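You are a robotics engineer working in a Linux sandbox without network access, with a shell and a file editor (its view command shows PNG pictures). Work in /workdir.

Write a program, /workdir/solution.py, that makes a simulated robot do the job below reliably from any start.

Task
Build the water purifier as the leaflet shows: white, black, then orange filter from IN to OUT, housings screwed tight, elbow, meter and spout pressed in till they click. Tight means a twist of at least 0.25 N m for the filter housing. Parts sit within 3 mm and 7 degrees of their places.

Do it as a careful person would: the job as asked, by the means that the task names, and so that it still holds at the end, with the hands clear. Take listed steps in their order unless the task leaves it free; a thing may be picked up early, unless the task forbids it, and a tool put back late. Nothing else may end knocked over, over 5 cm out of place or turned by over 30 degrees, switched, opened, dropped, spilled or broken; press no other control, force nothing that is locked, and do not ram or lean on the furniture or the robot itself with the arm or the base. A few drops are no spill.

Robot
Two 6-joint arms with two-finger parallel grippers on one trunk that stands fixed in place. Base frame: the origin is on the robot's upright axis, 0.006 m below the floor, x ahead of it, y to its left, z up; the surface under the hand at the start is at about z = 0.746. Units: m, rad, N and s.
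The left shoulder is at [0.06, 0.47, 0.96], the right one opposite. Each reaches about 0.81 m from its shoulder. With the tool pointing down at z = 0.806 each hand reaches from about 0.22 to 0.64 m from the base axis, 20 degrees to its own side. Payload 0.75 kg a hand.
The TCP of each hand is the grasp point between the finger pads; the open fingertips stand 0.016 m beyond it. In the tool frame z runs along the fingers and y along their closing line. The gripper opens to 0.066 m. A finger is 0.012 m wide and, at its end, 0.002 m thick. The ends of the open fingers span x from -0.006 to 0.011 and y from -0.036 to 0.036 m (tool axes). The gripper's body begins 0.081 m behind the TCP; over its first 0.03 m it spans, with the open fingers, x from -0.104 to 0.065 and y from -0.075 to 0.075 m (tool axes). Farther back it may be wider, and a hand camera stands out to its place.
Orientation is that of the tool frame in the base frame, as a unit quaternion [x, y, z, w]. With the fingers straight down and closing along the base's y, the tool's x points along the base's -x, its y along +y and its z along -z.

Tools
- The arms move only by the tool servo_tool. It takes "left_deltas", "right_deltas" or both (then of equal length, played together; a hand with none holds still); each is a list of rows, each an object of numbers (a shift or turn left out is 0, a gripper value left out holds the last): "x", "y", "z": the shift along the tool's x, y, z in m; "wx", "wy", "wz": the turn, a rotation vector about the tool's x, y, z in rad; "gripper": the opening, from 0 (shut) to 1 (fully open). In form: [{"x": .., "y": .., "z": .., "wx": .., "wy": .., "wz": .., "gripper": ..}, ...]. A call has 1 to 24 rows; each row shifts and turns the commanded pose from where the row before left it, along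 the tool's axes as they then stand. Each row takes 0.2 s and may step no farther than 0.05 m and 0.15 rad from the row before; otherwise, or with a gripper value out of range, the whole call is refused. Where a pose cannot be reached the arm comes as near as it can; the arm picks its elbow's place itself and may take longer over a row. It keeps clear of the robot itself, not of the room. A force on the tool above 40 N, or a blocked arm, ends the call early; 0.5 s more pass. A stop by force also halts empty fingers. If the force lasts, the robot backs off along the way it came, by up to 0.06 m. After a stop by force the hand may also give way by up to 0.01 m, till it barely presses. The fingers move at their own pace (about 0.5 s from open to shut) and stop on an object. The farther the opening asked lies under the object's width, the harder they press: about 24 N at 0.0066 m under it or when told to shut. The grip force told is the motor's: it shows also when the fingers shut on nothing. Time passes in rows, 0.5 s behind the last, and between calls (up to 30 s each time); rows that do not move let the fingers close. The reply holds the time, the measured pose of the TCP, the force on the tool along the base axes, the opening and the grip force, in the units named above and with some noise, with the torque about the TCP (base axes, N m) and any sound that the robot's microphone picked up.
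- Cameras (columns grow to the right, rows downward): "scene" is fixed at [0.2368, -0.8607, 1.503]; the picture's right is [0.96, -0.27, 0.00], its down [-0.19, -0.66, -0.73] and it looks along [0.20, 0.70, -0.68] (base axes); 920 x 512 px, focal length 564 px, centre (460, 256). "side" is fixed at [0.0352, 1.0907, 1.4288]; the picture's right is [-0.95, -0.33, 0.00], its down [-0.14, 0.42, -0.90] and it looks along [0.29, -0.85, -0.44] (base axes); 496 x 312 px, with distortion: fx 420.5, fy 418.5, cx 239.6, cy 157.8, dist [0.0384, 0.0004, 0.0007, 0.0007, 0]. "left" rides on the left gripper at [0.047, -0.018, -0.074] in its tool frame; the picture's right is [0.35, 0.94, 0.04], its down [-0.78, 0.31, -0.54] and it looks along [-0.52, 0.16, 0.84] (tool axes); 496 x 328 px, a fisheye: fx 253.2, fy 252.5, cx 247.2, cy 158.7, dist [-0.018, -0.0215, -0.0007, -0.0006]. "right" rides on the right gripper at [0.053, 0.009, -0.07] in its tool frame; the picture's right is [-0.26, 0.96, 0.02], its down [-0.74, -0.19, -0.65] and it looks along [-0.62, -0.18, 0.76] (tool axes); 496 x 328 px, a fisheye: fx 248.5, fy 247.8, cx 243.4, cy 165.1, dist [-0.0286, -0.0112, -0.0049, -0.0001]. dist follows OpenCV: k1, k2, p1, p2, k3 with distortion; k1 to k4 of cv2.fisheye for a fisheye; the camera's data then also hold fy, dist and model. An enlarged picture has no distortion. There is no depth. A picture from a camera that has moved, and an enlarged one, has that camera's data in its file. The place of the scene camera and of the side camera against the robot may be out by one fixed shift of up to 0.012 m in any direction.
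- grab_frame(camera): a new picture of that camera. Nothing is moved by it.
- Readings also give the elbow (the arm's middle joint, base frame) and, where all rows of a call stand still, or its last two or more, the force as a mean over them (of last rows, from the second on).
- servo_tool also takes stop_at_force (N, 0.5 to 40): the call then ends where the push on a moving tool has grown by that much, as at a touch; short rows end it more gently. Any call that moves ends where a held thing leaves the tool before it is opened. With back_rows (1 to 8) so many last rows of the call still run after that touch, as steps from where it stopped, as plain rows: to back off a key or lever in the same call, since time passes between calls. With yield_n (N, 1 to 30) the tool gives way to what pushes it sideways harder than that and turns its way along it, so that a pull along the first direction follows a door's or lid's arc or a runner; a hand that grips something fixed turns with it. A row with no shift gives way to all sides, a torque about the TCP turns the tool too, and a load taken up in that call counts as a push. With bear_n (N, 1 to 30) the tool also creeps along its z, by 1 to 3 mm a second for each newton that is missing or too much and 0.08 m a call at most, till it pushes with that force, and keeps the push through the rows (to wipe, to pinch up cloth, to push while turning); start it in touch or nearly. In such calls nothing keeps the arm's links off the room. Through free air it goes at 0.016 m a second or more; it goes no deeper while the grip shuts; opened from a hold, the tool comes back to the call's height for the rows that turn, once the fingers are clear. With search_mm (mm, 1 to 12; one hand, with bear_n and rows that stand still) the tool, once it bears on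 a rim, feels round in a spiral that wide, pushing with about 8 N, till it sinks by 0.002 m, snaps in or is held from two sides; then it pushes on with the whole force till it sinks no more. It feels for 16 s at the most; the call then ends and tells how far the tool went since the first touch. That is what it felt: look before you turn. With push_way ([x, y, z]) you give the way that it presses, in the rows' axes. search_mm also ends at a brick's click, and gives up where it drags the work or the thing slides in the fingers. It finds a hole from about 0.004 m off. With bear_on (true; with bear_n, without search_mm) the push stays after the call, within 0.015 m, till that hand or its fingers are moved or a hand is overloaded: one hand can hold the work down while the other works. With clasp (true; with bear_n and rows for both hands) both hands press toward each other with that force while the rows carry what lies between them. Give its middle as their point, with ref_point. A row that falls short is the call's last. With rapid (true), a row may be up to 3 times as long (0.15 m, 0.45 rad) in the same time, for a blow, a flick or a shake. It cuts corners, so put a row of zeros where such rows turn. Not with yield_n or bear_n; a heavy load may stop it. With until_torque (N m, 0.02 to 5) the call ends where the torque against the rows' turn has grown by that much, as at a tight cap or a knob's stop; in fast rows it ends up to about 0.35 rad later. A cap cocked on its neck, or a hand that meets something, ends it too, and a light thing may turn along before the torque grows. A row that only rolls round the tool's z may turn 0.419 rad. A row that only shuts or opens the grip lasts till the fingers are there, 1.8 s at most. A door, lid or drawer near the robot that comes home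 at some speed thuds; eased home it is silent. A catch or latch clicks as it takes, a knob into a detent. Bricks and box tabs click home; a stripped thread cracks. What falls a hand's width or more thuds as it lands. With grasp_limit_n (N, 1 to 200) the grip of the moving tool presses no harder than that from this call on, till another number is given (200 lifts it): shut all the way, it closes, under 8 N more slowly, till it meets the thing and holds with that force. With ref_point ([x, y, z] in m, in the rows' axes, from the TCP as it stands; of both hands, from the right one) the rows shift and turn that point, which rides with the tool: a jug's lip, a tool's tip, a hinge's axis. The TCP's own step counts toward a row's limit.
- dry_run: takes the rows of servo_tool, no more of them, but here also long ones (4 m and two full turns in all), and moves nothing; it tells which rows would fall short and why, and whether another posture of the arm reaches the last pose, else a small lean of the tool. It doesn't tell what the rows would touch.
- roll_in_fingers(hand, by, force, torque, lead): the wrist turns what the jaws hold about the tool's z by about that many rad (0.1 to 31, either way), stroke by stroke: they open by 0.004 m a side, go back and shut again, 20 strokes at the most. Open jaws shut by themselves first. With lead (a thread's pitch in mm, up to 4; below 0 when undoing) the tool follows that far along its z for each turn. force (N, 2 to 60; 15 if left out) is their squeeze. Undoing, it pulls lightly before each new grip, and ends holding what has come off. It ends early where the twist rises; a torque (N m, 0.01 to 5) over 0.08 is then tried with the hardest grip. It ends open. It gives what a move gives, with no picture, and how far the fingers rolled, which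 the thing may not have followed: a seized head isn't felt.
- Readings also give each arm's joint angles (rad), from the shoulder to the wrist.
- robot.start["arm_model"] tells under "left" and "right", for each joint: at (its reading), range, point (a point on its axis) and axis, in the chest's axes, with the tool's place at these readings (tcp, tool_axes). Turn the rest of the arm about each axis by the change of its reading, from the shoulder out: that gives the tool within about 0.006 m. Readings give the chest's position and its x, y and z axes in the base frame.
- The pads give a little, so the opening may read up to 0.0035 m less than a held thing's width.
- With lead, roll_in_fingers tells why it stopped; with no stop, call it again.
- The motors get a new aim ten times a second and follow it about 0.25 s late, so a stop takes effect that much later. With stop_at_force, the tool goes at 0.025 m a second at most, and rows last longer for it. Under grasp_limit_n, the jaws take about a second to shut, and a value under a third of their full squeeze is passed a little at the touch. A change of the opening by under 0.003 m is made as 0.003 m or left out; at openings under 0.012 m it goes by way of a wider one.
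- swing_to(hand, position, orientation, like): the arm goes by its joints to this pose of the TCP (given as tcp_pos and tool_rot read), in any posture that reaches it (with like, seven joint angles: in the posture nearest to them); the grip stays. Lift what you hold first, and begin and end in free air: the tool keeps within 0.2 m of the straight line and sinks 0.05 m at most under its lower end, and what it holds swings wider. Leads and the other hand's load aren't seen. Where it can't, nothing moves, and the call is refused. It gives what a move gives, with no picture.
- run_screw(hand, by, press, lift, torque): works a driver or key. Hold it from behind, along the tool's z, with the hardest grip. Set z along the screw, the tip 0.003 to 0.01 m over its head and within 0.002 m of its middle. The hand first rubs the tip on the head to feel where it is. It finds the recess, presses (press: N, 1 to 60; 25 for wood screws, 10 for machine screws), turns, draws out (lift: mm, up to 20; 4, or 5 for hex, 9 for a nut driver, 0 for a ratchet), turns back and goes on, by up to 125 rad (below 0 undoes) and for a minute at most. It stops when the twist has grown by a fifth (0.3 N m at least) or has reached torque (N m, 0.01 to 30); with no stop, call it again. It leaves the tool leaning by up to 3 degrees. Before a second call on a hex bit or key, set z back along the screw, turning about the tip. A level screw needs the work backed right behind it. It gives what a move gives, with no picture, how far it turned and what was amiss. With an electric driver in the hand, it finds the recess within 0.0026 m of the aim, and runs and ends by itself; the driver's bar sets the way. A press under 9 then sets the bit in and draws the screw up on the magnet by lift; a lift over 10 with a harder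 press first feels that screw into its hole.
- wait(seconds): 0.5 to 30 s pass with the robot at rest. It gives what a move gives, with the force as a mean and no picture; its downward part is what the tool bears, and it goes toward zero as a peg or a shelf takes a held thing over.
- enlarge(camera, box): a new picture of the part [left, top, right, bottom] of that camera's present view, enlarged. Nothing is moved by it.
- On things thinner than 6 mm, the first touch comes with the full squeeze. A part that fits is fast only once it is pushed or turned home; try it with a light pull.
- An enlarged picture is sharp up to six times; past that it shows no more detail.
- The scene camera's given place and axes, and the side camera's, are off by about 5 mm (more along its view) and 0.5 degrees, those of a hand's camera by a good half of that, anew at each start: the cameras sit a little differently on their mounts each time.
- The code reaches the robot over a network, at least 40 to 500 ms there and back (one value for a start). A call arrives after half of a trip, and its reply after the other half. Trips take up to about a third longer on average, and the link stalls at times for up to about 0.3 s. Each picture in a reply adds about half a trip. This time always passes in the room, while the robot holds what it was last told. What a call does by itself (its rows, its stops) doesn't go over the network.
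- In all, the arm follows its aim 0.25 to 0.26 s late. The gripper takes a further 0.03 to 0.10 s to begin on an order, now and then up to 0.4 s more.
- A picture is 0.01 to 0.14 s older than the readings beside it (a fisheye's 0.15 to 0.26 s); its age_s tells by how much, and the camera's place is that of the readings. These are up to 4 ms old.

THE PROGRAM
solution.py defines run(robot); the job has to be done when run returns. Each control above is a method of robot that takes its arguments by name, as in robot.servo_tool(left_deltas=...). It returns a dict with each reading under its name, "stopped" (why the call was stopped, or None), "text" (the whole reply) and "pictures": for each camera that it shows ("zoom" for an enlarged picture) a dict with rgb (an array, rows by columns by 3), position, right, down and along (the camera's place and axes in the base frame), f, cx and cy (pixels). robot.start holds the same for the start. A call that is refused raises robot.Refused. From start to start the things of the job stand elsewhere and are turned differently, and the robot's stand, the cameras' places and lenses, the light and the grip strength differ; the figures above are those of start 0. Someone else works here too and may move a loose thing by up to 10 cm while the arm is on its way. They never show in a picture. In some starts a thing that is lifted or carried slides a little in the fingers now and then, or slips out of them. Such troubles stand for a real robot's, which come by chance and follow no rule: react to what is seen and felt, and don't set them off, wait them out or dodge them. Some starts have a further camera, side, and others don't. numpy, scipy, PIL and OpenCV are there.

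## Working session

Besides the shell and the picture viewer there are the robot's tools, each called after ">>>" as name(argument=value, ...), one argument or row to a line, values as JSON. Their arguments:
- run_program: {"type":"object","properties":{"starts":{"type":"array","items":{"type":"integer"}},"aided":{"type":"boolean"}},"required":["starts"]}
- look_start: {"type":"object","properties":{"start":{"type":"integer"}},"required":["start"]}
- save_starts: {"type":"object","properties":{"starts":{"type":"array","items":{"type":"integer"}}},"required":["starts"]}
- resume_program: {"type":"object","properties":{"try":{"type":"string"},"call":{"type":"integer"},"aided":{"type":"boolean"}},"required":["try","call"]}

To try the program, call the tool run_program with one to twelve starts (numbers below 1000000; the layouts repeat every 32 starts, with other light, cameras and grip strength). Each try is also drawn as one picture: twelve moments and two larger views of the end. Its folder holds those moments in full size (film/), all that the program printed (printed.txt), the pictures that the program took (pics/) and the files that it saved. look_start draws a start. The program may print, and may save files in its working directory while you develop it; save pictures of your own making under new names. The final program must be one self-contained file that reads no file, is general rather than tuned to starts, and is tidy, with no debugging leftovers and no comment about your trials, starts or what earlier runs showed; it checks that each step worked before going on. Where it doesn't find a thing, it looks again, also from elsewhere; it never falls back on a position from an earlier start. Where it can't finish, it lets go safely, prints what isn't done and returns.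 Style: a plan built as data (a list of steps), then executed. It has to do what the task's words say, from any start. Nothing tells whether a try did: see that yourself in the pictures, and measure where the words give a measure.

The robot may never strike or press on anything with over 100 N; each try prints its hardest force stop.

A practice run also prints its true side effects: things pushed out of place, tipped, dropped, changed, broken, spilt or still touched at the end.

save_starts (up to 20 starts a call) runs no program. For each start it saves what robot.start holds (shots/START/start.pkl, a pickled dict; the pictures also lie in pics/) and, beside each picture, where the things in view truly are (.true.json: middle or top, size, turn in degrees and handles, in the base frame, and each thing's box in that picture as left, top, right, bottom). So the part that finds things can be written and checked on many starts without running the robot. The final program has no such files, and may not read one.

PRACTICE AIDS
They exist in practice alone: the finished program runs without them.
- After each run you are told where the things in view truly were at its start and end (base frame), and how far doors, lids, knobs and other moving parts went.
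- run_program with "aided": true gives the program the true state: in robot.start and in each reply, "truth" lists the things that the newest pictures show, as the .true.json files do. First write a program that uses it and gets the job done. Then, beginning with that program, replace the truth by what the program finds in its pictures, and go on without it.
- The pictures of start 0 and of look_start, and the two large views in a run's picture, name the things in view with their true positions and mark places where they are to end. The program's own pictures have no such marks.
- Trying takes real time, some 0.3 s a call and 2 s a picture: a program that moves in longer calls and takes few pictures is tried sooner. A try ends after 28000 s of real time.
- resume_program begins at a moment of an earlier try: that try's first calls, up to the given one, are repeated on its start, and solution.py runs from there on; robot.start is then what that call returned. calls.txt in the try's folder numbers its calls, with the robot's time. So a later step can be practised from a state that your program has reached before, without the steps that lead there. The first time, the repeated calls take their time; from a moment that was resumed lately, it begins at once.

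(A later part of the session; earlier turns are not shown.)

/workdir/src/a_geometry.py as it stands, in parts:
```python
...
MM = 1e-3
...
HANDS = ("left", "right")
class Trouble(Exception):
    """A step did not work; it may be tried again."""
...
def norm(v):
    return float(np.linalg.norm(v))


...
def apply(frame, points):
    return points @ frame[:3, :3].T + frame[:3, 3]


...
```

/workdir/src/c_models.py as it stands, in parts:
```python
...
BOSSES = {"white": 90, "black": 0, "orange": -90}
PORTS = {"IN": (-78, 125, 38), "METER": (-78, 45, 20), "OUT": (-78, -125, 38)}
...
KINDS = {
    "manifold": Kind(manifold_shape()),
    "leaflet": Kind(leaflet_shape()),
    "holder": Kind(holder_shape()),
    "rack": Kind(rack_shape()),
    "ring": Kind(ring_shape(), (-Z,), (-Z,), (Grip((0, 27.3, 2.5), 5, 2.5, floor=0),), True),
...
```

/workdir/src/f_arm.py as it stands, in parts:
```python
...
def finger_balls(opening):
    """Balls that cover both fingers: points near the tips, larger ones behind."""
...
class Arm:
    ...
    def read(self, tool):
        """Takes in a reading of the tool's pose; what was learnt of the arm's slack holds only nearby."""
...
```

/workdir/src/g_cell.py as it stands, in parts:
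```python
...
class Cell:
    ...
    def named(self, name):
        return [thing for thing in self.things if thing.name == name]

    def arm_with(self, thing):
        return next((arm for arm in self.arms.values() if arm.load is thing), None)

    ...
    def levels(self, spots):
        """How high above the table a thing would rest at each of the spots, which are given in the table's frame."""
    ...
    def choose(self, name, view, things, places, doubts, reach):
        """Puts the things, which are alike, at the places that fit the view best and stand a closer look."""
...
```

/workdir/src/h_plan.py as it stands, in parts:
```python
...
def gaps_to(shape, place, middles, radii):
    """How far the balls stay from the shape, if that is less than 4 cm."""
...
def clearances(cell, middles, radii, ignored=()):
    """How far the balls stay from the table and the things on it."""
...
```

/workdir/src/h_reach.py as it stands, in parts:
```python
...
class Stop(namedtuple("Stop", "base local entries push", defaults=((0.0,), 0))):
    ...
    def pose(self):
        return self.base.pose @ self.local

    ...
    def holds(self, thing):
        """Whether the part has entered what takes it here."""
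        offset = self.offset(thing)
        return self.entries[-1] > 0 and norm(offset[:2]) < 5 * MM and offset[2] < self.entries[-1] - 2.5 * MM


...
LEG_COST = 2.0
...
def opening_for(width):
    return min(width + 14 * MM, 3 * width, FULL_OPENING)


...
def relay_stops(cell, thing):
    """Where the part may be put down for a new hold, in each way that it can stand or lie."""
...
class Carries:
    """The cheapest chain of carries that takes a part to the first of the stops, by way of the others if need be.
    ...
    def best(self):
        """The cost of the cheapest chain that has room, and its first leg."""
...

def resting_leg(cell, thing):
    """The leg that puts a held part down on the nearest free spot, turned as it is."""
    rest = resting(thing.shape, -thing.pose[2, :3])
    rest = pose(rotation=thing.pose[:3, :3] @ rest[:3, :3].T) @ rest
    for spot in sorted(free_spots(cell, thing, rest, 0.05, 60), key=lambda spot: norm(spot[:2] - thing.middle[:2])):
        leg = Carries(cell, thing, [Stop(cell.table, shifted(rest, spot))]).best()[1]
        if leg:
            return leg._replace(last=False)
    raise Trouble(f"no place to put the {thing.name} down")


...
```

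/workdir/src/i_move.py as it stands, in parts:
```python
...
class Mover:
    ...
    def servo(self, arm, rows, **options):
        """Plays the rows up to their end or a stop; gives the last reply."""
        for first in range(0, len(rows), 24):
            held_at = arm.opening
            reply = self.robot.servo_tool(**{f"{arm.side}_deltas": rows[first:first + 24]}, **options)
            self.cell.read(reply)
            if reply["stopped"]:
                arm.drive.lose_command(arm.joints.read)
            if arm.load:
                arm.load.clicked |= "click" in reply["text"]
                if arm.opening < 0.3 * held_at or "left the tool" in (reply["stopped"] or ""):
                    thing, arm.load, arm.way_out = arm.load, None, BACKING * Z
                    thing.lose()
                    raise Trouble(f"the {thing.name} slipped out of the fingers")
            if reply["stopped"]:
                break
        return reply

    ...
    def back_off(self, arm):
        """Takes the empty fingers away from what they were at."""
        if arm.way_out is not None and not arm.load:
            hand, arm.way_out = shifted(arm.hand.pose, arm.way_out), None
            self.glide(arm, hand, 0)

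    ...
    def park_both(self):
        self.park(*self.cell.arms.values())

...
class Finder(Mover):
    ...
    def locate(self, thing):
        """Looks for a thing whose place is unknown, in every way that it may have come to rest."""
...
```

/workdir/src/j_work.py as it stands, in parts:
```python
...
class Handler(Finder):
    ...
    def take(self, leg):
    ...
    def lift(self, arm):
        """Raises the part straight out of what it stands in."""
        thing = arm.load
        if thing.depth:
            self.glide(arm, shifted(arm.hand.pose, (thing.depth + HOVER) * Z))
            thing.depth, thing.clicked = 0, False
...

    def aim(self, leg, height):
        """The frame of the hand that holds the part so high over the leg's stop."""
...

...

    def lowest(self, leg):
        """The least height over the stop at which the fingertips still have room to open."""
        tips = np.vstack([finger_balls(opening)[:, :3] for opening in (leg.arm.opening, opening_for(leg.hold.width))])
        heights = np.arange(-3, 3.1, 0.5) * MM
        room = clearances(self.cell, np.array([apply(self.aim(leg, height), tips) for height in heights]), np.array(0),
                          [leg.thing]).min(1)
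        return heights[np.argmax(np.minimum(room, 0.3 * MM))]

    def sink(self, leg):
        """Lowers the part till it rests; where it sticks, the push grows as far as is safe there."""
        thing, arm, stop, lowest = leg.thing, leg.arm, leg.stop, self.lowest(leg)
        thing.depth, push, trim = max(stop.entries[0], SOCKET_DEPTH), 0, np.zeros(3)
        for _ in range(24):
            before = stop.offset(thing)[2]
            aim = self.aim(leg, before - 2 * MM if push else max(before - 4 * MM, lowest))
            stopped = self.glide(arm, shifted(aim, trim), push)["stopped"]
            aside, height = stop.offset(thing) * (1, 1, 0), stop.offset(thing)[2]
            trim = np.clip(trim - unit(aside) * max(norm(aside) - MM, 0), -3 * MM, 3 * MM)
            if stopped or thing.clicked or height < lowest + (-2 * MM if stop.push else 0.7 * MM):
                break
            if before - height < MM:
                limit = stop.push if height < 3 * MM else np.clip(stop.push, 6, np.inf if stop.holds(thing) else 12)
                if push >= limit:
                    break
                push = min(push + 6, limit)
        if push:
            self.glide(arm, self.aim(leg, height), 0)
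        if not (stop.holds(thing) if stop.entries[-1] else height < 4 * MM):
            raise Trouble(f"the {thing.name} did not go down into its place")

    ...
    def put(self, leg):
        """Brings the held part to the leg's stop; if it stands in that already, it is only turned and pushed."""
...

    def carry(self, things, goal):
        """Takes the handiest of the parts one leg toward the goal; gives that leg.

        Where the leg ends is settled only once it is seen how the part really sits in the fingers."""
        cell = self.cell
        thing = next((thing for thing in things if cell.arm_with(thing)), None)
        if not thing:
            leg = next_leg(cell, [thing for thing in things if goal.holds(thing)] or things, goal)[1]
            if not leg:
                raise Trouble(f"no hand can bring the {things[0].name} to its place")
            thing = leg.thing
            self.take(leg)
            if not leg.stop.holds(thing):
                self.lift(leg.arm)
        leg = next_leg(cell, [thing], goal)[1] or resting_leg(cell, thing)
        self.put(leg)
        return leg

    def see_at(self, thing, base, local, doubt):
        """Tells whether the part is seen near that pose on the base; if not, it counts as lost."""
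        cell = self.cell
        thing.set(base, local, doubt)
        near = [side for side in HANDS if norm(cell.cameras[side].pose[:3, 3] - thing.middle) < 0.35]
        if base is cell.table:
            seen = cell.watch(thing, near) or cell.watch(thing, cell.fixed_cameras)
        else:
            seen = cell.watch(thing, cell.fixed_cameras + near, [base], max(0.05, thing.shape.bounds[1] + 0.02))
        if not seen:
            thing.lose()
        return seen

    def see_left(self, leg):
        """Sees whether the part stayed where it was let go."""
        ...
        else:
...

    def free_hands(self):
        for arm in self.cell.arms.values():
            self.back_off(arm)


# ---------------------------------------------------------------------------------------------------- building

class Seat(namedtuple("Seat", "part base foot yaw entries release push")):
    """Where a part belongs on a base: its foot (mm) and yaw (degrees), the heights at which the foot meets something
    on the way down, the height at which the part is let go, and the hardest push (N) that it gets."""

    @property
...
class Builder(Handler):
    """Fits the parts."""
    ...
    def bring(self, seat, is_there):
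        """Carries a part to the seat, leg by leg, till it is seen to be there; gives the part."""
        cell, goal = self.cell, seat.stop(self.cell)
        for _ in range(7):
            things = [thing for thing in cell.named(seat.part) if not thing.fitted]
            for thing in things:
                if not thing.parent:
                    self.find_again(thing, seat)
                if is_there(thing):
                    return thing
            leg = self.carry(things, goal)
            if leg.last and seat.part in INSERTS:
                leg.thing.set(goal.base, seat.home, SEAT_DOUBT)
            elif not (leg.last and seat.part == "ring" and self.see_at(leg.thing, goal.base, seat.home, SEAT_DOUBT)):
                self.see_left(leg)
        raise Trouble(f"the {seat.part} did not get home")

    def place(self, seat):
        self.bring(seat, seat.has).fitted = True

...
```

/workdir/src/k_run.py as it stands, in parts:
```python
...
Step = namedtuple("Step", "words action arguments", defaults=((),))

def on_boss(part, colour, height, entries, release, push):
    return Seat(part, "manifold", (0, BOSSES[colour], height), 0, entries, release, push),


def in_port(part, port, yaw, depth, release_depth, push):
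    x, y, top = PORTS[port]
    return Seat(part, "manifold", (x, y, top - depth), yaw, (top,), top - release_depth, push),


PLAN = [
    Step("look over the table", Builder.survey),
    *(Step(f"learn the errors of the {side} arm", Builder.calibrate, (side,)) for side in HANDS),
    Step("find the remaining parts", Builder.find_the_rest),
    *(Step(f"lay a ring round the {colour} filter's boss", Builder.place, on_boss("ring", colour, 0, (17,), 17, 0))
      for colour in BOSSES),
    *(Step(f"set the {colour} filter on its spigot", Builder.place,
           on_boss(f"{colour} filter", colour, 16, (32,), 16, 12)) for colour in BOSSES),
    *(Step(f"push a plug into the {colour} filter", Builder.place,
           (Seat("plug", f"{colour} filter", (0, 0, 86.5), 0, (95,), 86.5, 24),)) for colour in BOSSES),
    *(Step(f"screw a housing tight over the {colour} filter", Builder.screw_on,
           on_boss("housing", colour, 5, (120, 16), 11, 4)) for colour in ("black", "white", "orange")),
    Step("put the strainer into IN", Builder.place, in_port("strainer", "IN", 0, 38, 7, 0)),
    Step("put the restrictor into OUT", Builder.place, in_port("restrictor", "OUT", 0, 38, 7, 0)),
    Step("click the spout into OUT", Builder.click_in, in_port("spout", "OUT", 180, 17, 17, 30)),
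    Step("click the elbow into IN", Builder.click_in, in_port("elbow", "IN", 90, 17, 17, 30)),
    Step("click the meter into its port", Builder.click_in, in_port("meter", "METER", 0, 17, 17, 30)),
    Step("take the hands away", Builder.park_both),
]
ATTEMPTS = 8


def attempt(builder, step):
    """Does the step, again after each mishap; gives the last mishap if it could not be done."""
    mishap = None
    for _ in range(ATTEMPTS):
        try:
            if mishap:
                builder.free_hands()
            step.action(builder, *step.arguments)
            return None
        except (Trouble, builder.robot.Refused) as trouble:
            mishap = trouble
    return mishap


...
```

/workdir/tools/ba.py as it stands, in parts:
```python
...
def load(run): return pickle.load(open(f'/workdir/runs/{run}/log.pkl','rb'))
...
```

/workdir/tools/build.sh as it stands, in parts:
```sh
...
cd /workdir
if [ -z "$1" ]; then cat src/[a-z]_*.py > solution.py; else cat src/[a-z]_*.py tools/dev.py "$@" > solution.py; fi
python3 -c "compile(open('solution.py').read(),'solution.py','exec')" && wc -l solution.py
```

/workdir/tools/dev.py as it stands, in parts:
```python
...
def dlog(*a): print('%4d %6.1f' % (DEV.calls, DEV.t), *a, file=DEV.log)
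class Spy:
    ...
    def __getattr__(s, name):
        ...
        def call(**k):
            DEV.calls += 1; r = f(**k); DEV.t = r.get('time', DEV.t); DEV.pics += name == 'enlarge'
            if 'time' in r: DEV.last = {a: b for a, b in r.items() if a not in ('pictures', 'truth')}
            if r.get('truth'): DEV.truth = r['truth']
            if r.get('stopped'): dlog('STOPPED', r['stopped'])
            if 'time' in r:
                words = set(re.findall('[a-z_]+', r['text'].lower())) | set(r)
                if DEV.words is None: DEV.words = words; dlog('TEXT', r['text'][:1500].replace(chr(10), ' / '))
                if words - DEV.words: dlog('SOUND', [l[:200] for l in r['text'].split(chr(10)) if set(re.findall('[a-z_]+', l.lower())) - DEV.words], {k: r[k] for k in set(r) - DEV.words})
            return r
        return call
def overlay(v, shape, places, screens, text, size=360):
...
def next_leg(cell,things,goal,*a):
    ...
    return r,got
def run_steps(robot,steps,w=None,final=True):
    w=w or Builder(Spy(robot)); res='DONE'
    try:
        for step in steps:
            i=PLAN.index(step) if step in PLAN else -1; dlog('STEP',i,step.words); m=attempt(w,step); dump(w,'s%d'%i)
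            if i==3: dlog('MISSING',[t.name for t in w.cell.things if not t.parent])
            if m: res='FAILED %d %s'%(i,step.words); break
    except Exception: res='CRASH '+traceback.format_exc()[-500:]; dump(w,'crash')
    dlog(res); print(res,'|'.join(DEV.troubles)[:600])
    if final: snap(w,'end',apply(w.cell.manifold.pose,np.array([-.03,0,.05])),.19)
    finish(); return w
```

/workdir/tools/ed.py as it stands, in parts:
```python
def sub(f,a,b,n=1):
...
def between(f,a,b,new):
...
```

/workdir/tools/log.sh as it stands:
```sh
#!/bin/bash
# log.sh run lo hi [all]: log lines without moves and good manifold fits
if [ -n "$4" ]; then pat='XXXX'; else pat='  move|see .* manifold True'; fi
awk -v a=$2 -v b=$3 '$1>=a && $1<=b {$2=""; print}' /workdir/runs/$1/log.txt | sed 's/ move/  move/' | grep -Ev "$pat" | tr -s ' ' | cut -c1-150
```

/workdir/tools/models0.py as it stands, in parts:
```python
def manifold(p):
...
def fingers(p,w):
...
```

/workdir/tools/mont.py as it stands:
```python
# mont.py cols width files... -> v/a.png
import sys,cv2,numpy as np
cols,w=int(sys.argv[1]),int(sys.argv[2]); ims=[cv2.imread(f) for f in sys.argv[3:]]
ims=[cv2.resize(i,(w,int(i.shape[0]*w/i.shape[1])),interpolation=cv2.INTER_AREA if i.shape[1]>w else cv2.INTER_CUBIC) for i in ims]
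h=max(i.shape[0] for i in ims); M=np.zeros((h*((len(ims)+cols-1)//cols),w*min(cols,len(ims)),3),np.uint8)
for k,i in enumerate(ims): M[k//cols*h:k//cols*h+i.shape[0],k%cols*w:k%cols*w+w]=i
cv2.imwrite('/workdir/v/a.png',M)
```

```bash
cd /workdir && grep -h -E "TEXT|SOUND" runs/019*/log.txt | cut -c1-700 | head -8; for r in 5 6; do tools/log.sh 019_start$r 150 400 all | grep -E "push [1-9]|SEEN|STEP" -A1 | grep -E "push [1-9]|SEEN|STEP| at " | sed 's/move .* F/F/; s/T \[.*\] op/op/' | cut -c1-70 | paste -sd'|' | sed 's/|\([0-9]* STEP\)/\n\1/g'; done; python3 tools/mont.py 6 260 runs/019_start[56]/snap/*{spout,elbow,meter}*
```

```text
   1    4.2 TEXT time: 4.2 / left_tcp_pos: [0.1859, 0.6854, 1.1008] / left_tool_rot: [-0.499, 0.867, 0.001, 0.0] / left_contact_force: [4.6, 6.0, 4.4] / left_wrist_torque: [0.18, -0.17, -0.01] / left_opening: 0.0659 / left_finger_force: 0.0 / left_joint angles: [-1.04, -0.353, 0.0, 1.794, -0.002, 1.702, 0.002] / left_elbow: [0.0359, 0.4289, 1.262] / right_tcp_pos: [0.2613, -0.1237, 1.0891] / right_tool_rot: [-0.003, 1.0, -0.007, -0.003] / right_contact_force: [-1.2, -1.1, -0.3] / right_wrist_torque: [0.11, 0.08, 0.0] / right_opening: 0.0659 / right_finger_force: 0.1 / right_joint angles: [1.045, 0.159, 0.0, 1.271, -0.002, 1.728, 1.04] / right_elbow: [0.1129, -0.378, 1.2469] / left joints all
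   2    9.3 SOUND ["right joints allow a turn about the tool's z of: [2.967, -2.967]"] {"right joints allow a turn about the tool's z of": [2.967, -2.967]}
  34   22.8 SOUND ['left_mean force: [3.74, 5.37, 2.84]', 'right_mean force: [1.27, -6.49, 4.56]'] {'left_mean force': [3.74, 5.37, 2.84], 'right_mean force': [1.27, -6.49, 4.56]}
  37   29.6 SOUND ['left_mean force: [-17.99, 9.72, -4.06]', 'right_mean force: [1.39, -6.67, 4.51]'] {'left_mean force': [-17.99, 9.72, -4.06], 'right_mean force': [1.39, -6.67, 4.51]}
  40   34.0 SOUND ['left_mean force: [9.09, -13.07, -0.34]', 'right_mean force: [1.41, -6.74, 4.35]'] {'left_mean force': [9.09, -13.07, -0.34], 'right_mean force': [1.41, -6.74, 4.35]}
  43   39.3 SOUND ['left_mean force: [-2.13, 12.75, -3.22]', 'right_mean force: [1.54, -6.62, 4.4]'] {'left_mean force': [-2.13, 12.75, -3.22], 'right_mean force': [1.54, -6.62, 4.4]}
  46   44.3 SOUND ['left_mean force: [2.76, -4.42, 2.42]', 'right_mean force: [1.4, -6.52, 4.56]'] {'left_mean force': [2.76, -4.42, 2.42], 'right_mean force': [1.4, -6.52, 4.56]}
  50   52.3 SOUND ['left_mean force: [-5.24, 10.22, -0.97]', 'right_mean force: [1.26, -6.27, 4.65]'] {'left_mean force': [-5.24, 10.22, -0.97], 'right_mean force': [1.26, -6.27, 4.65]}
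158 F [1. 0. 3.9] op 10.8 push 6|158 at [ -79. -125.3 29.6 0.2 0.1 50. ]|159 F [ 1.1 0.5 12.6] op 10.8 push 6|159 at [ -78.8 -125.6 27.2 0.1 0.1 49.9]
162 STEP -1 click the spout into OUT|188 F [ 0.4 0. 12.5] op 10.5 push 6|188 at [ -77.1 -123.8 21.7 -0. -0.4 179.4]|189 F [ 1.4 -0.5 14.8] op 10.5 push 12|189 at [ -77.4 -123.9 21.6 0. -0.3 179.6]|190 F [ 3.3 1.5 20.6] op 10.5 push 18|190 at [ -78. -124.2 20.7 -0.1 -0.1 179.8]|191 F [ 0.9 1.5 24.5] op 10.5 push 24|191 at [ -78. -123.8 20.1 -0.3 -0.3 179.8]|192 F [ 1.9 2.7 28. ] op 10.5 push 30|192 at [ -77.8 -124.7 18.2 -0.3 -0.1 179.8]|193 F [-3.8 0.5 27. ] op 10.5 push 30|193 at [ -77.9 -125.1 15.5 -0.3 0.1 179.8]|199 SEEN spout True [ -78.1 -124.8 21. 0.5 -0.1 179.5]
201 STEP -1 click the elbow into IN|246 SEEN elbow True [-77.9 125. 22.6 -0.4 0.5 -90.2]|271 F [-2.2 2.5 12.5] op 15.4 push 6|271 at [-77.3 124.8 36.2 -0.2 0. 90. ]|272 F [-0.8 2. 4.8] op 15.4 push 12|272 at [-78.6 126.9 23.4 0.3 -0.5 89.9]|273 F [-4.1 4.2 14.6] op 15.4 push 12|273 at [-77.9 125.7 21.8 0.2 -0.2 90. ]|274 F [-3.8 6.2 16.7] op 15.4 push 12|274 at [-77.6 125.1 21.8 0.2 -0.1 90. ]|275 F [ 5.8 -6.7 27.2] op 15.4 push 18|275 at [-77.8 125.3 20.5 -0.1 -0.1 90. ]|276 F [-13. 18. 22.1] op 15.4 push 18|276 at [-77.9 125.1 20.5 0.2 -0.1 89.9]|277 F [-11.8 15.3 27.2] op 15.4 push 24|277 at [-77.9 125.2 20.5 0.2 -0.1 89.9]|278 F [-2.8 4.2 33.6] op 15.4 push 30|278 at [-77.8 125.2 20.5 0.2 -0.1 89.9]|284 SEEN elbow True [-78. 124.9 21.2 -0.1 0.3 90.2]
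286 STEP -1 click the meter into its port|315 F [ 5.7 -9. 13.5] op 36.5 push 6|315 at [-77.7 44.6 3.5 -0.1 0. 39.5]|316 F [ 4.2 -5.7 16.3] op 36.5 push 12|316 at [-77.8 44.7 3.5 0. 0.2 40. ]|317 F [-0.1 0.1 18.3] op 36.5 push 18|317 at [-78. 45.3 2.5 -0. 0.1 40. ]|318 F [-4.9 7.7 18.6] op 36.5 push 18|318 at [-78. 45.2 2.5 -0. 0.1 40. ]|319 F [-0.3 -0.1 24.6] op 36.5 push 24|319 at [-77.9 45.3 2.5 -0. 0.1 40. ]|320 F [ 3.8 -5.6 29.4] op 36.5 push 30|320 at [-78. 45.4 2.5 0.1 0. 40.1]|326 SEEN meter True [-78. 45. 2.8 -0. 0. 40.1]
328 STEP 21 take the hands away
152 STEP -1 click the spout into OUT|180 F [-10.3 -3.9 8.8] op 10.5 push 6|180 at [ -77.6 -124.4 21.5 0. -0.2 179.7]|181 F [-8.4 -3. 16.1] op 10.5 push 12|181 at [ -76.8 -124.4 21.2 -0. -0.2 179.9]|182 F [ 7.7 2.6 20.2] op 10.5 push 18|182 at [ -77.7 -124.5 18.8 -0.1 -0.3 179.7]|183 F [-5.6 -0.6 17.7] op 10.5 push 18|183 at [ -77.8 -124.4 18.9 0. -0.3 179.7]|184 F [ 0.9 1.2 22.4] op 10.5 push 24|184 at [ -77.7 -124.9 15.8 0. -0.2 179.7]|190 SEEN spout True [ -78. -124.7 20.8 0.2 -0.4 178.8]
192 STEP -1 click the elbow into IN|223 SEEN elbow True [ -78.3 125.2 22.3 0.5 -0.1 -179.5]|254 F [-10.8 8.5 13.2] op 15.6 push 6|254 at [-77.6 124.6 22.2 0.1 0. 90.1]|255 F [ 2.9 -1. 18.1] op 15.6 push 12|255 at [-77.7 124.6 22.1 0.2 0.3 89.8]|256 F [-7.6 4.7 20.9] op 15.6 push 18|256 at [-78.3 125.2 21. 0.4 0.1 90. ]|257 F [-2.1 1.6 22.2] op 15.6 push 18|257 at [-78.3 125.3 21. 0.4 0.1 90.1]|258 F [-5.7 6. 29.7] op 15.6 push 24|258 at [-78.1 125.3 21. 0.2 -0.1 89.9]|259 F [10.3 -6. 35.8] op 15.6 push 30|259 at [-78.1 125.2 20.9 0.1 0. 89.8]|265 SEEN elbow True [-78. 125.1 21.2 0.3 -0.3 90.4]
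267 STEP -1 click the meter into its port|293 F [-7.4 7.6 11.8] op 36.0 push 6|293 at [-77.4 44.2 3.6 0.1 0.2 -39.7]|294 F [-6.1 4.6 14.8] op 36.0 push 12|294 at [-77.6 44.5 3.5 0.2 0. -39.9]|295 F [ 4.8 -3.1 20.1] op 36.0 push 18|295 at [-77.9 44.6 3.4 0.1 -0.1 -40. ]|296 F [-3.4 2.1 25.3] op 36.0 push 24|296 at [-78.2 45. 2.6 0.2 -0.2 -40.1]|297 F [-5.7 3. 29.1] op 36.0 push 30|297 at [-78.5 45.3 2.4 0.4 -0.4 -40.3]|303 SEEN meter True [-77.9 45. 2.6 0.1 -0.1 -40. ]
305 STEP 21 take the hands away
```

View /workdir/v/a.png

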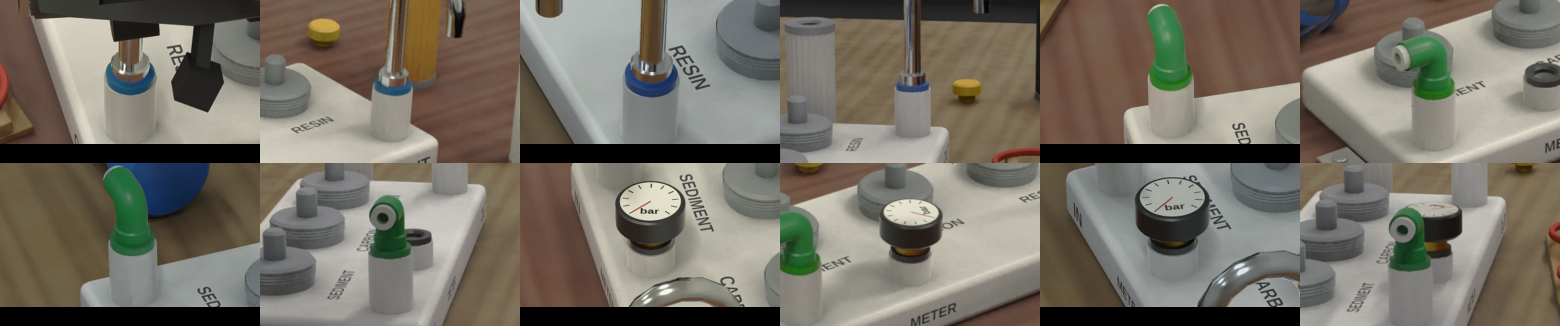

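```bash
cd /workdir && grep -h -E "SOUND" runs/019*/log.txt | grep -v "joints allow.*{\"right joints allow a turn about the tool's z of\": \[[-0-9., ]*\]}$" | sed -E 's/-?[0-9]+\.?[0-9]*//g' | sort | uniq -c | cut -c1-300; grep -h TEXT runs/019_start5/log.txt | cut -c680-; grep -h -E "^ *(190|191|275|317) .*SOUND" runs/019_start5/log.txt | cut -c1-300
```

```text
      5       SOUND ['left_mean force: [, , ]', 'right_mean force: [, , ]', "right joints allow a turn about the tool's z of: [, ]"] {'left_mean force': [, , ], 'right_mean force': [, , ], "right joints allow a turn about the tool's z of": [, ]}
      2       SOUND ['left_mean force: [, , ]', 'right_mean force: [, , ]', "right joints allow a turn about the tool's z of: [, ]"] {'right_mean force': [, , ], 'left_mean force': [, , ], "right joints allow a turn about the tool's z of": [, ]}
      7       SOUND ['left_mean force: [, , ]', 'right_mean force: [, , ]'] {'left_mean force': [, , ], 'right_mean force': [, , ]}
      8       SOUND ['left_mean force: [, , ]', 'right_mean force: [, , ]'] {'right_mean force': [, , ], 'left_mean force': [, , ]}
      4      SOUND ['left_mean force: [, , ]', 'right_mean force: [, , ]', "right joints allow a turn about the tool's z of: [, ]"] {'left_mean force': [, , ], 'right_mean force': [, , ], "right joints allow a turn about the tool's z of": [, ]}
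      6      SOUND ['left_mean force: [, , ]', 'right_mean force: [, , ]', "right joints allow a turn about the tool's z of: [, ]"] {'right_mean force': [, , ], 'left_mean force': [, , ], "right joints allow a turn about the tool's z of": [, ]}
      1      SOUND ['left_mean force: [, , ]', 'right_mean force: [, , ]'] {'right_mean force': [, , ], 'left_mean force': [, , ]}
      2     SOUND ["right joints allow a turn about the tool's z of: [, ]", 'heard: snap'] {'heard': 'snap', "right joints allow a turn about the tool's z of": [, ]}
      4     SOUND ['heard: snap'] {'heard': 'snap'}
      7     SOUND ['left_mean force: [, , ]', 'right_mean force: [, , ]', "right joints allow a turn about the tool's z of: [, ]"] {'left_mean force': [, , ], 'right_mean force': [, , ], "right joints allow a turn about the tool's z of": [, ]}
      6     SOUND ['left_mean force: [, , ]', 'right_mean force: [, , ]', "right joints allow a turn about the tool's z of: [, ]"] {'right_mean force': [, , ], 'left_mean force': [, , ], "right joints allow a turn about the tool's z of": [, ]}
     16     SOUND ['left_mean force: [, , ]', 'right_mean force: [, , ]'] {'left_mean force': [, , ], 'right_mean force': [, , ]}
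     13     SOUND ['left_mean force: [, , ]', 'right_mean force: [, , ]'] {'right_mean force': [, , ], 'left_mean force': [, , ]}
69] / left joints allow a turn about the tool's z of: [2.967, -2.967] / chest position: [-0.0001, 0.0002, 0.9599] / chest axes: [[1.0, 0.0, 0.0], [0.0, 1.0, 0.0], [0.0, 0.0, 1.0]]
 190  266.1 SOUND ["right joints allow a turn about the tool's z of: [4.887, -1.047]", 'heard: snap'] {'heard': 'snap', "right joints allow a turn about the tool's z of": [4.887, -1.047]}
 191  267.1 SOUND ["right joints allow a turn about the tool's z of: [4.887, -1.047]"] {"right joints allow a turn about the tool's z of": [4.887, -1.047]}
 275  381.9 SOUND ['heard: snap'] {'heard': 'snap'}
 317  426.3 SOUND ['heard: snap'] {'heard': 'snap'}
```

```bash
cd /workdir && cat > /tmp/e.py <<'EOF'
exec(open('/workdir/tools/ed.py').read())
sub('src/i_move.py','arm.load.clicked |= "click" in reply["text"]','arm.load.clicked |= any(sound in str(reply.get("heard")) for sound in ("snap", "click"))')
between('tools/dev.py',"            if 'time' in r:\n                words","            return r\n","            if r.get('heard'): dlog('SOUND', r['heard'])\n")
between('src/j_work.py','    def lowest(','    def sink(','''    def lowest(self, leg):
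        """The least height over the stop to which the hand has room to go; a pushed part may slide in the fingers."""
        thing, arm, stop = leg.thing, leg.arm, leg.stop
        balls = np.vstack([finger_balls(arm.opening), finger_balls(opening_for(leg.hold.width)), arm.body])
        heights, radii = np.arange(3, -26 if stop.push else -3.1, -0.5) * MM, balls[:, 3]
        middles = apply(self.aim(leg, 0), balls[:, :3]) + heights[:, None, None] * Z
        free = ((clearances(self.cell, middles, radii, [thing]).min(1) > (-2.5 if stop.push else 0.3) * MM)
                & (gaps_to(thing.shape, stop.pose, middles, radii)[:, radii > 0].min(1) > 0))
        return heights[max(np.cumprod(free).sum() - 1, 0)]

''')
sub('src/j_work.py','height < lowest + (-2 * MM if stop.push else 0.7 * MM)','height < lowest + 0.7 * MM')
between('src/j_work.py','    def carry(','    def see_at','''    def carry(self, things, choose):
        """Does the leg that choose gives for the parts, and gives it back.

        Where the leg ends is chosen anew once it is seen how the part really sits in the fingers."""
        thing = next((thing for thing in things if self.cell.arm_with(thing)), None)
        if not thing:
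            leg = choose(things)
            if not leg:
                raise Trouble(f"no hand can bring the {things[0].name} to its place")
            thing = leg.thing
            self.take(leg)
            if not leg.stop.holds(thing):
                self.lift(leg.arm)
        leg = choose([thing]) or resting_leg(self.cell, thing)
        self.put(leg)
        return leg

''')
sub('src/j_work.py','''            leg = self.carry(things, goal)
''','''            things = [thing for thing in things if cell.arm_with(thing) or goal.holds(thing)] or things
            leg = self.carry(things, lambda some: next_leg(cell, some, goal)[1])
''')
sub('src/j_work.py','''    def free_hands(self):
        for arm in self.cell.arms.values():
            self.back_off(arm)
''','''    def free_hands(self):
        for arm in self.cell.arms.values():
            self.back_off(arm)

    def withdraw(self):
        """Puts down what is still held, and takes both hands away."""
        for arm in self.cell.arms.values():
            if arm.load:
                self.put(resting_leg(self.cell, arm.load))
        self.park_both()
''')
sub('src/j_work.py','''    def place(self, seat):''','''    def set_aside(self, seats):
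        """Moves the parts that would be out of reach behind the manifold once those before them stand on it."""
        cell, homes, foreseen = self.cell, {"manifold": pose()}, []
        for i, seat in enumerate(seats):
            goal = seat.stop(cell)
            goal = goal._replace(base=cell.manifold, local=homes[seat.base] @ goal.local)
            if all(later.part != seat.part for later in seats[i + 1:]):
                for thing in cell.named(seat.part):
                    if not thing.parent and thing.last_seen is not None:
                        self.locate(thing)
                    if cell.arm_with(thing) or (thing in cell.loose and better_early(cell, thing, goal, foreseen)):
                        self.see_left(self.carry([thing], lambda some: early_leg(cell, some[0], goal, foreseen)[1]))
            homes[seat.part] = homes[seat.base] @ seat.home
            foreseen.append((KINDS[seat.part].shape, cell.manifold.pose @ homes[seat.part]))

    def place(self, seat):''')
sub('src/h_reach.py','def resting_leg','''def early_leg(cell, thing, goal, foreseen):
    """The cost of bringing the part to the goal if it is first set aside on the table, and that first leg."""
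    spots = [stop for stop in relay_stops(cell, thing)
             if stop.base is cell.table and not cell.levels(stop.local[None, :3, 3]).any()]
    return Carries(cell, thing, [goal] + spots, foreseen, early=True).best()


def better_early(cell, thing, goal, foreseen):
    """Whether the foreseen obstacles would make the part much harder to fetch than it is now."""
    if all(norm((place[:3, 3] - thing.middle)[:2]) > 0.25 for _, place in foreseen):
        return False
    late = next_leg(cell, [thing], goal, foreseen)[0]
    return late > 2 * LEG_COST + 1 and early_leg(cell, thing, goal, foreseen)[0] + 1 < late


def resting_leg''')
between('src/k_run.py','def on_boss','ATTEMPTS','''def on_boss(part, colour, height, entries, release, push):
    return Seat(part, "manifold", (0, BOSSES[colour], height), 0, entries, release, push)


def in_port(part, port, yaw, depth, release_depth, push):
    x, y, top = PORTS[port]
    return Seat(part, "manifold", (x, y, top - depth), yaw, (top,), top - release_depth, push)


RING_STEPS = [Step(f"lay a ring round the {colour} filter's boss", Builder.place,
                   [on_boss("ring", colour, 0, (17,), 17, 0)]) for colour in BOSSES]
FILTER_STEPS = [Step(f"set the {colour} filter on its spigot", Builder.place,
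                     [on_boss(f"{colour} filter", colour, 16, (32,), 16, 12)]) for colour in BOSSES]
PLUG_STEPS = [Step(f"push a plug into the {colour} filter", Builder.place,
                   [Seat("plug", f"{colour} filter", (0, 0, 86.5), 0, (95,), 86.5, 24)]) for colour in BOSSES]
HOUSING_STEPS = [Step(f"screw a housing tight over the {colour} filter", Builder.screw_on,
                      [on_boss("housing", colour, 5, (120, 16), 11, 4)]) for colour in ("black", "white", "orange")]
PORT_STEPS = [
    Step("put the strainer into IN", Builder.place, [in_port("strainer", "IN", 0, 38, 7, 0)]),
    Step("put the restrictor into OUT", Builder.place, [in_port("restrictor", "OUT", 0, 38, 7, 0)]),
    Step("click the spout into OUT", Builder.click_in, [in_port("spout", "OUT", 180, 17, 17, 30)]),
    Step("click the elbow into IN", Builder.click_in, [in_port("elbow", "IN", 90, 17, 17, 30)]),
    Step("click the meter into its port", Builder.click_in, [in_port("meter", "METER", 0, 17, 17, 30)]),
]
SEATS = [step.arguments[0] for step in FILTER_STEPS + PLUG_STEPS + HOUSING_STEPS + PORT_STEPS]
SET_ASIDE = Step("set aside the parts that would get out of reach", Builder.set_aside, [SEATS])
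WITHDRAW = Step("take the hands away", Builder.withdraw)
PLAN = [
    Step("look over the table", Builder.survey),
    *(Step(f"learn the errors of the {side} arm", Builder.calibrate, [side]) for side in HANDS),
    Step("find the remaining parts", Builder.find_the_rest),
    *RING_STEPS,
    SET_ASIDE,
    *FILTER_STEPS,
    *PLUG_STEPS,
    SET_ASIDE,
    *HOUSING_STEPS,
    *PORT_STEPS,
    WITHDRAW,
]
''')
sub('src/k_run.py','''        if mishap:
            print(''','''        if mishap:
            attempt(builder, WITHDRAW)
            print(''')
sub('src/k_run.py','''            if mishap:
                builder.free_hands()
''','''            builder.free_hands()
''')
sub('tools/dev.py',"for step in steps:\n            i=PLAN.index(step) if step in PLAN else -1;","for i,step in enumerate(steps,first):\n           ")
sub('tools/dev.py',"w=None,final=True","w=None,final=True,first=0")
sub('tools/dev.py',"if m: res='FAILED %d %s'%(i,step.words); break","if m: res='FAILED %d %s'%(i,step.words); attempt(w,WITHDRAW); break")
EOF
python3 /tmp/e.py; cat > exp/full.py <<'EOF'
ATTEMPTS=5
def run(robot):
    run_steps(robot,PLAN)
EOF
tools/build.sh exp/full.py
```

```text
2461 solution.py
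```

>>> run_program(
  starts=[0,1,3,4],
)

```text
start 0: the program ran to its end; ended at 286 s after 228 calls; force stops 0; side effects: filter is still touched; picture: runs/020_start0/film.png
truly, at the start (base frame, m): sealing ring middle [0.335, -0.027, 0.763], turned 99.0 degrees; white filter middle [0.454, -0.326, 0.794], turned 52.0 degrees; filter plug middle [0.516, -0.413, 0.755], turned -53.0 degrees; sealing ring middle [0.346, -0.117, 0.763], turned 97.0 degrees; black filter middle [0.593, -0.472, 0.794], turned -7.0 degrees; filter plug middle [0.675, 0.083, 0.755], turned 20.0 degrees; sealing ring middle [0.356, -0.206, 0.763], turned -64.0 degrees; orange filter middle [0.416, -0.414, 0.794], turned 152.0 degrees; filter plug middle [0.47, -0.499, 0.755], turned 16.0 degrees; inlet strainer middle [0.565, -0.561, 0.755], turned -157.0 degrees; flow restrictor middle [0.316, -0.321, 0.755], turned 160.0 degrees; filter housing middle [0.669, 0.235, 0.776], turned 96.0 degrees; filter housing middle [0.4, 0.363, 0.776], turned -162.0 degrees; filter housing middle [0.514, 0.181, 0.776], turned -75.0 degrees; inlet elbow middle [0.361, 0.259, 0.755], turned 60.0 degrees; pressure meter middle [0.583, 0.075, 0.767], turned -111.0 degrees
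truly, at the end (base frame, m): sealing ring middle [0.543, -0.048, 0.779], turned 117.0 degrees; white filter middle [0.543, -0.047, 0.84], turned -115.0 degrees; filter plug middle [0.516, -0.413, 0.755], turned -53.0 degrees; sealing ring middle [0.547, -0.227, 0.779], turned -62.0 degrees; black filter middle [0.559, -0.143, 0.873], turned 7.0 degrees; filter plug middle [0.675, 0.083, 0.755], turned 20.0 degrees; sealing ring middle [0.545, -0.137, 0.779], turned 78.0 degrees; orange filter middle [0.416, -0.414, 0.794], turned 152.0 degrees; filter plug middle [0.47, -0.499, 0.755], turned 16.0 degrees; inlet strainer middle [0.565, -0.561, 0.755], turned -157.0 degrees; flow restrictor middle [0.316, -0.321, 0.755], turned 160.0 degrees; filter housing middle [0.669, 0.235, 0.776], turned 96.0 degrees; filter housing middle [0.4, 0.363, 0.776], turned -162.0 degrees; filter housing middle [0.514, 0.181, 0.776], turned -75.0 degrees; inlet elbow middle [0.361, 0.259, 0.755], turned 60.0 degrees; pressure meter middle [0.583, 0.075, 0.767], turned -111.0 degrees
FAILED 9 set the black filter on its spigot 226:black filter slid in fingers|226:no place to put black filter down|226:no place to put black filter down|226:no place to put black filter down|226:no place to put black filter down|226:no place to put black filter down|226:no place to put black filter down|226:no place to put black filter down|226:no place to put black filter down|226:no place to put black filter down
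calls 228 pics 105 sim 281s cpu 25s mem 277MB

start 1: the program ran to its end; ended at 903 s after 657 calls; force stops 0; side effects: housing is still touched; picture: runs/020_start1/film.png
truly, at the start (base frame, m): sealing ring middle [0.384, 0.002, 0.765], turned -91.0 degrees; white filter middle [0.662, -0.125, 0.796], turned -47.0 degrees; filter plug middle [0.575, -0.255, 0.757], turned -30.0 degrees; sealing ring middle [0.379, -0.088, 0.765], turned -98.0 degrees; black filter middle [0.618, -0.331, 0.796], turned -26.0 degrees; filter plug middle [0.685, 0.114, 0.757], turned -90.0 degrees; sealing ring middle [0.374, -0.178, 0.765], turned -112.0 degrees; orange filter middle [0.502, -0.285, 0.796], turned 15.0 degrees; filter plug middle [0.726, -0.428, 0.757], turned 13.0 degrees; inlet strainer middle [0.457, -0.357, 0.757], turned 38.0 degrees; flow restrictor middle [0.501, -0.336, 0.757], turned 88.0 degrees; filter housing middle [0.66, 0.026, 0.778], turned 82.0 degrees; filter housing middle [0.462, 0.501, 0.778], turned 150.0 degrees; filter housing middle [0.524, 0.385, 0.778], turned 4.0 degrees; inlet elbow middle [0.347, 0.302, 0.758], turned 121.0 degrees; pressure meter middle [0.687, 0.398, 0.769], turned -3.0 degrees
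truly, at the end (base frame, m): sealing ring middle [0.558, 0.074, 0.781], turned -14.0 degrees; white filter middle [0.559, 0.073, 0.842], turned 11.0 degrees; filter plug middle [0.559, 0.072, 0.89], turned -61.0 degrees; sealing ring middle [0.573, -0.106, 0.781], turned -2.0 degrees; black filter middle [0.567, -0.016, 0.842], turned -51.0 degrees; filter plug middle [0.576, -0.108, 0.891], turned -43.0 degrees; sealing ring middle [0.566, -0.016, 0.781], turned -19.0 degrees; orange filter middle [0.575, -0.107, 0.843], turned 119.0 degrees; filter plug middle [0.567, -0.017, 0.89], turned 68.0 degrees; inlet strainer middle [0.457, -0.357, 0.757], turned 38.0 degrees; flow restrictor middle [0.501, -0.336, 0.757], turned 88.0 degrees; filter housing middle [0.66, 0.026, 0.778], turned 82.0 degrees; filter housing middle [0.566, -0.016, 0.845], turned 164.0 degrees; filter housing middle [0.558, 0.08, 1.003], turned 108.0 degrees; inlet elbow middle [0.347, 0.302, 0.758], turned 121.0 degrees; pressure meter middle [0.687, 0.398, 0.769], turned -3.0 degrees
solution.py:1322: RuntimeWarning: overflow encountered in multiply
  close = 2 * apart[tuple((pixels[:, ::-1] / 2).astype(int).T)] < thing.shape.bounds[1] * view.focal / points[:, 2]
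FAILED 16 screw a housing tight over the white filter 603:something held left arm up|619:something held left arm up|631:housing slid in fingers|642:something held left arm up|655:housing slid in fingers|655:no place to put housing down|655:no place to put housing down|655:no place to put housing down|655:no place to put housing down|655:no place to put housing down
calls 657 pics 214 sim 900s cpu 42s mem 308MB

start 3: the program ran to its end; ended at 386 s after 194 calls; force stops 0; side effects: none; picture: runs/020_start3/film.png
truly, at the start (base frame, m): sealing ring middle [0.323, -0.09, 0.765], turned -86.0 degrees; white filter middle [0.424, -0.435, 0.796], turned -17.0 degrees; filter plug middle [0.467, -0.328, 0.757], turned -79.0 degrees; sealing ring middle [0.324, -0.177, 0.765], turned 71.0 degrees; black filter middle [0.644, -0.181, 0.796], turned 19.0 degrees; filter plug middle [0.496, -0.297, 0.757], turned 31.0 degrees; sealing ring middle [0.327, -0.265, 0.765], turned 92.0 degrees; orange filter middle [0.576, -0.345, 0.796], turned -93.0 degrees; filter plug middle [0.668, -0.335, 0.757], turned 20.0 degrees; inlet strainer middle [0.585, -0.109, 0.757], turned -106.0 degrees; flow restrictor middle [0.604, -0.267, 0.757], turned -158.0 degrees; filter housing middle [0.374, 0.369, 0.778], turned 157.0 degrees; filter housing middle [0.6, 0.188, 0.778], turned 62.0 degrees; filter housing middle [0.452, 0.257, 0.778], turned 12.0 degrees; inlet elbow middle [0.492, 0.127, 0.758], turned 112.0 degrees; pressure meter middle [0.505, 0.364, 0.769], turned 4.0 degrees
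truly, at the end (base frame, m): sealing ring middle [0.323, -0.09, 0.765], turned -86.0 degrees; white filter middle [0.424, -0.435, 0.796], turned -17.0 degrees; filter plug middle [0.467, -0.328, 0.757], turned -79.0 degrees; sealing ring middle [0.324, -0.177, 0.765], turned 71.0 degrees; black filter middle [0.644, -0.181, 0.796], turned 19.0 degrees; filter plug middle [0.496, -0.297, 0.757], turned 31.0 degrees; sealing ring middle [0.327, -0.265, 0.765], turned 92.0 degrees; orange filter middle [0.576, -0.345, 0.796], turned -93.0 degrees; filter plug middle [0.668, -0.335, 0.757], turned 20.0 degrees; inlet strainer middle [0.585, -0.109, 0.757], turned -106.0 degrees; flow restrictor middle [0.604, -0.267, 0.757], turned -158.0 degrees; filter housing middle [0.374, 0.369, 0.778], turned 157.0 degrees; filter housing middle [0.6, 0.188, 0.778], turned 62.0 degrees; filter housing middle [0.452, 0.257, 0.778], turned 12.0 degrees; inlet elbow middle [0.492, 0.127, 0.758], turned 112.0 degrees; pressure meter middle [0.505, 0.364, 0.769], turned 4.0 degrees
FAILED 2 learn the errors of the right arm 94:right hand's camera did not see manifold often enough|118:right hand's camera did not see manifold often enough|142:right hand's camera did not see manifold often enough|166:right hand's camera did not see manifold often enough|190:right hand's camera did not see manifold often enough
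calls 194 pics 88 sim 384s cpu 15s mem 265MB

start 4: the program ran to its end; ended at 492 s after 413 calls; force stops 0; side effects: none; picture: runs/020_start4/film.png
truly, at the start (base frame, m): sealing ring middle [0.3, -0.055, 0.753], turned 102.0 degrees; white filter middle [0.503, -0.623, 0.784], turned -110.0 degrees; filter plug middle [0.498, -0.489, 0.745], turned 161.0 degrees; sealing ring middle [0.314, -0.149, 0.753], turned -103.0 degrees; black filter middle [0.42, -0.418, 0.784], turned -172.0 degrees; filter plug middle [0.245, -0.23, 0.745], turned 74.0 degrees; sealing ring middle [0.329, -0.234, 0.753], turned 95.0 degrees; orange filter middle [0.537, -0.334, 0.784], turned -136.0 degrees; filter plug middle [0.347, -0.323, 0.745], turned -168.0 degrees; inlet strainer middle [0.249, 0.06, 0.746], turned -166.0 degrees; flow restrictor middle [0.324, -0.511, 0.746], turned 4.0 degrees; filter housing middle [0.568, 0.115, 0.766], turned 127.0 degrees; filter housing middle [0.363, 0.386, 0.766], turned -84.0 degrees; filter housing middle [0.43, 0.106, 0.766], turned 130.0 degrees; inlet elbow middle [0.322, 0.251, 0.747], turned 156.0 degrees; pressure meter middle [0.258, 0.293, 0.758], turned 50.0 degrees
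truly, at the end (base frame, m): sealing ring middle [0.495, -0.127, 0.769], turned 91.0 degrees; white filter middle [0.503, -0.623, 0.784], turned -110.0 degrees; filter plug middle [0.498, -0.489, 0.745], turned 161.0 degrees; sealing ring middle [0.314, -0.149, 0.753], turned -102.0 degrees; black filter middle [0.42, -0.418, 0.784], turned -172.0 degrees; filter plug middle [0.245, -0.23, 0.745], turned 74.0 degrees; sealing ring middle [0.487, -0.037, 0.769], turned -31.0 degrees; orange filter middle [0.537, -0.334, 0.784], turned -136.0 degrees; filter plug middle [0.347, -0.323, 0.745], turned -168.0 degrees; inlet strainer middle [0.249, 0.06, 0.746], turned -166.0 degrees; flow restrictor middle [0.324, -0.511, 0.746], turned 4.0 degrees; filter housing middle [0.568, 0.115, 0.766], turned 127.0 degrees; filter housing middle [0.363, 0.386, 0.766], turned -84.0 degrees; filter housing middle [0.43, 0.106, 0.766], turned 130.0 degrees; inlet elbow middle [0.322, 0.251, 0.747], turned 156.0 degrees; pressure meter middle [0.258, 0.293, 0.758], turned 50.0 degrees
solution.py:1322: RuntimeWarning: overflow encountered in multiply
  close = 2 * apart[tuple((pixels[:, ::-1] / 2).astype(int).T)] < thing.shape.bounds[1] * view.focal / points[:, 2]
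FAILED 5 lay a ring round the black filter's boss 220:ring was not found|267:ring was not found|314:ring was not found|362:ring was not found|410:ring was not found
calls 413 pics 223 sim 491s cpu 29s mem 274MB
```

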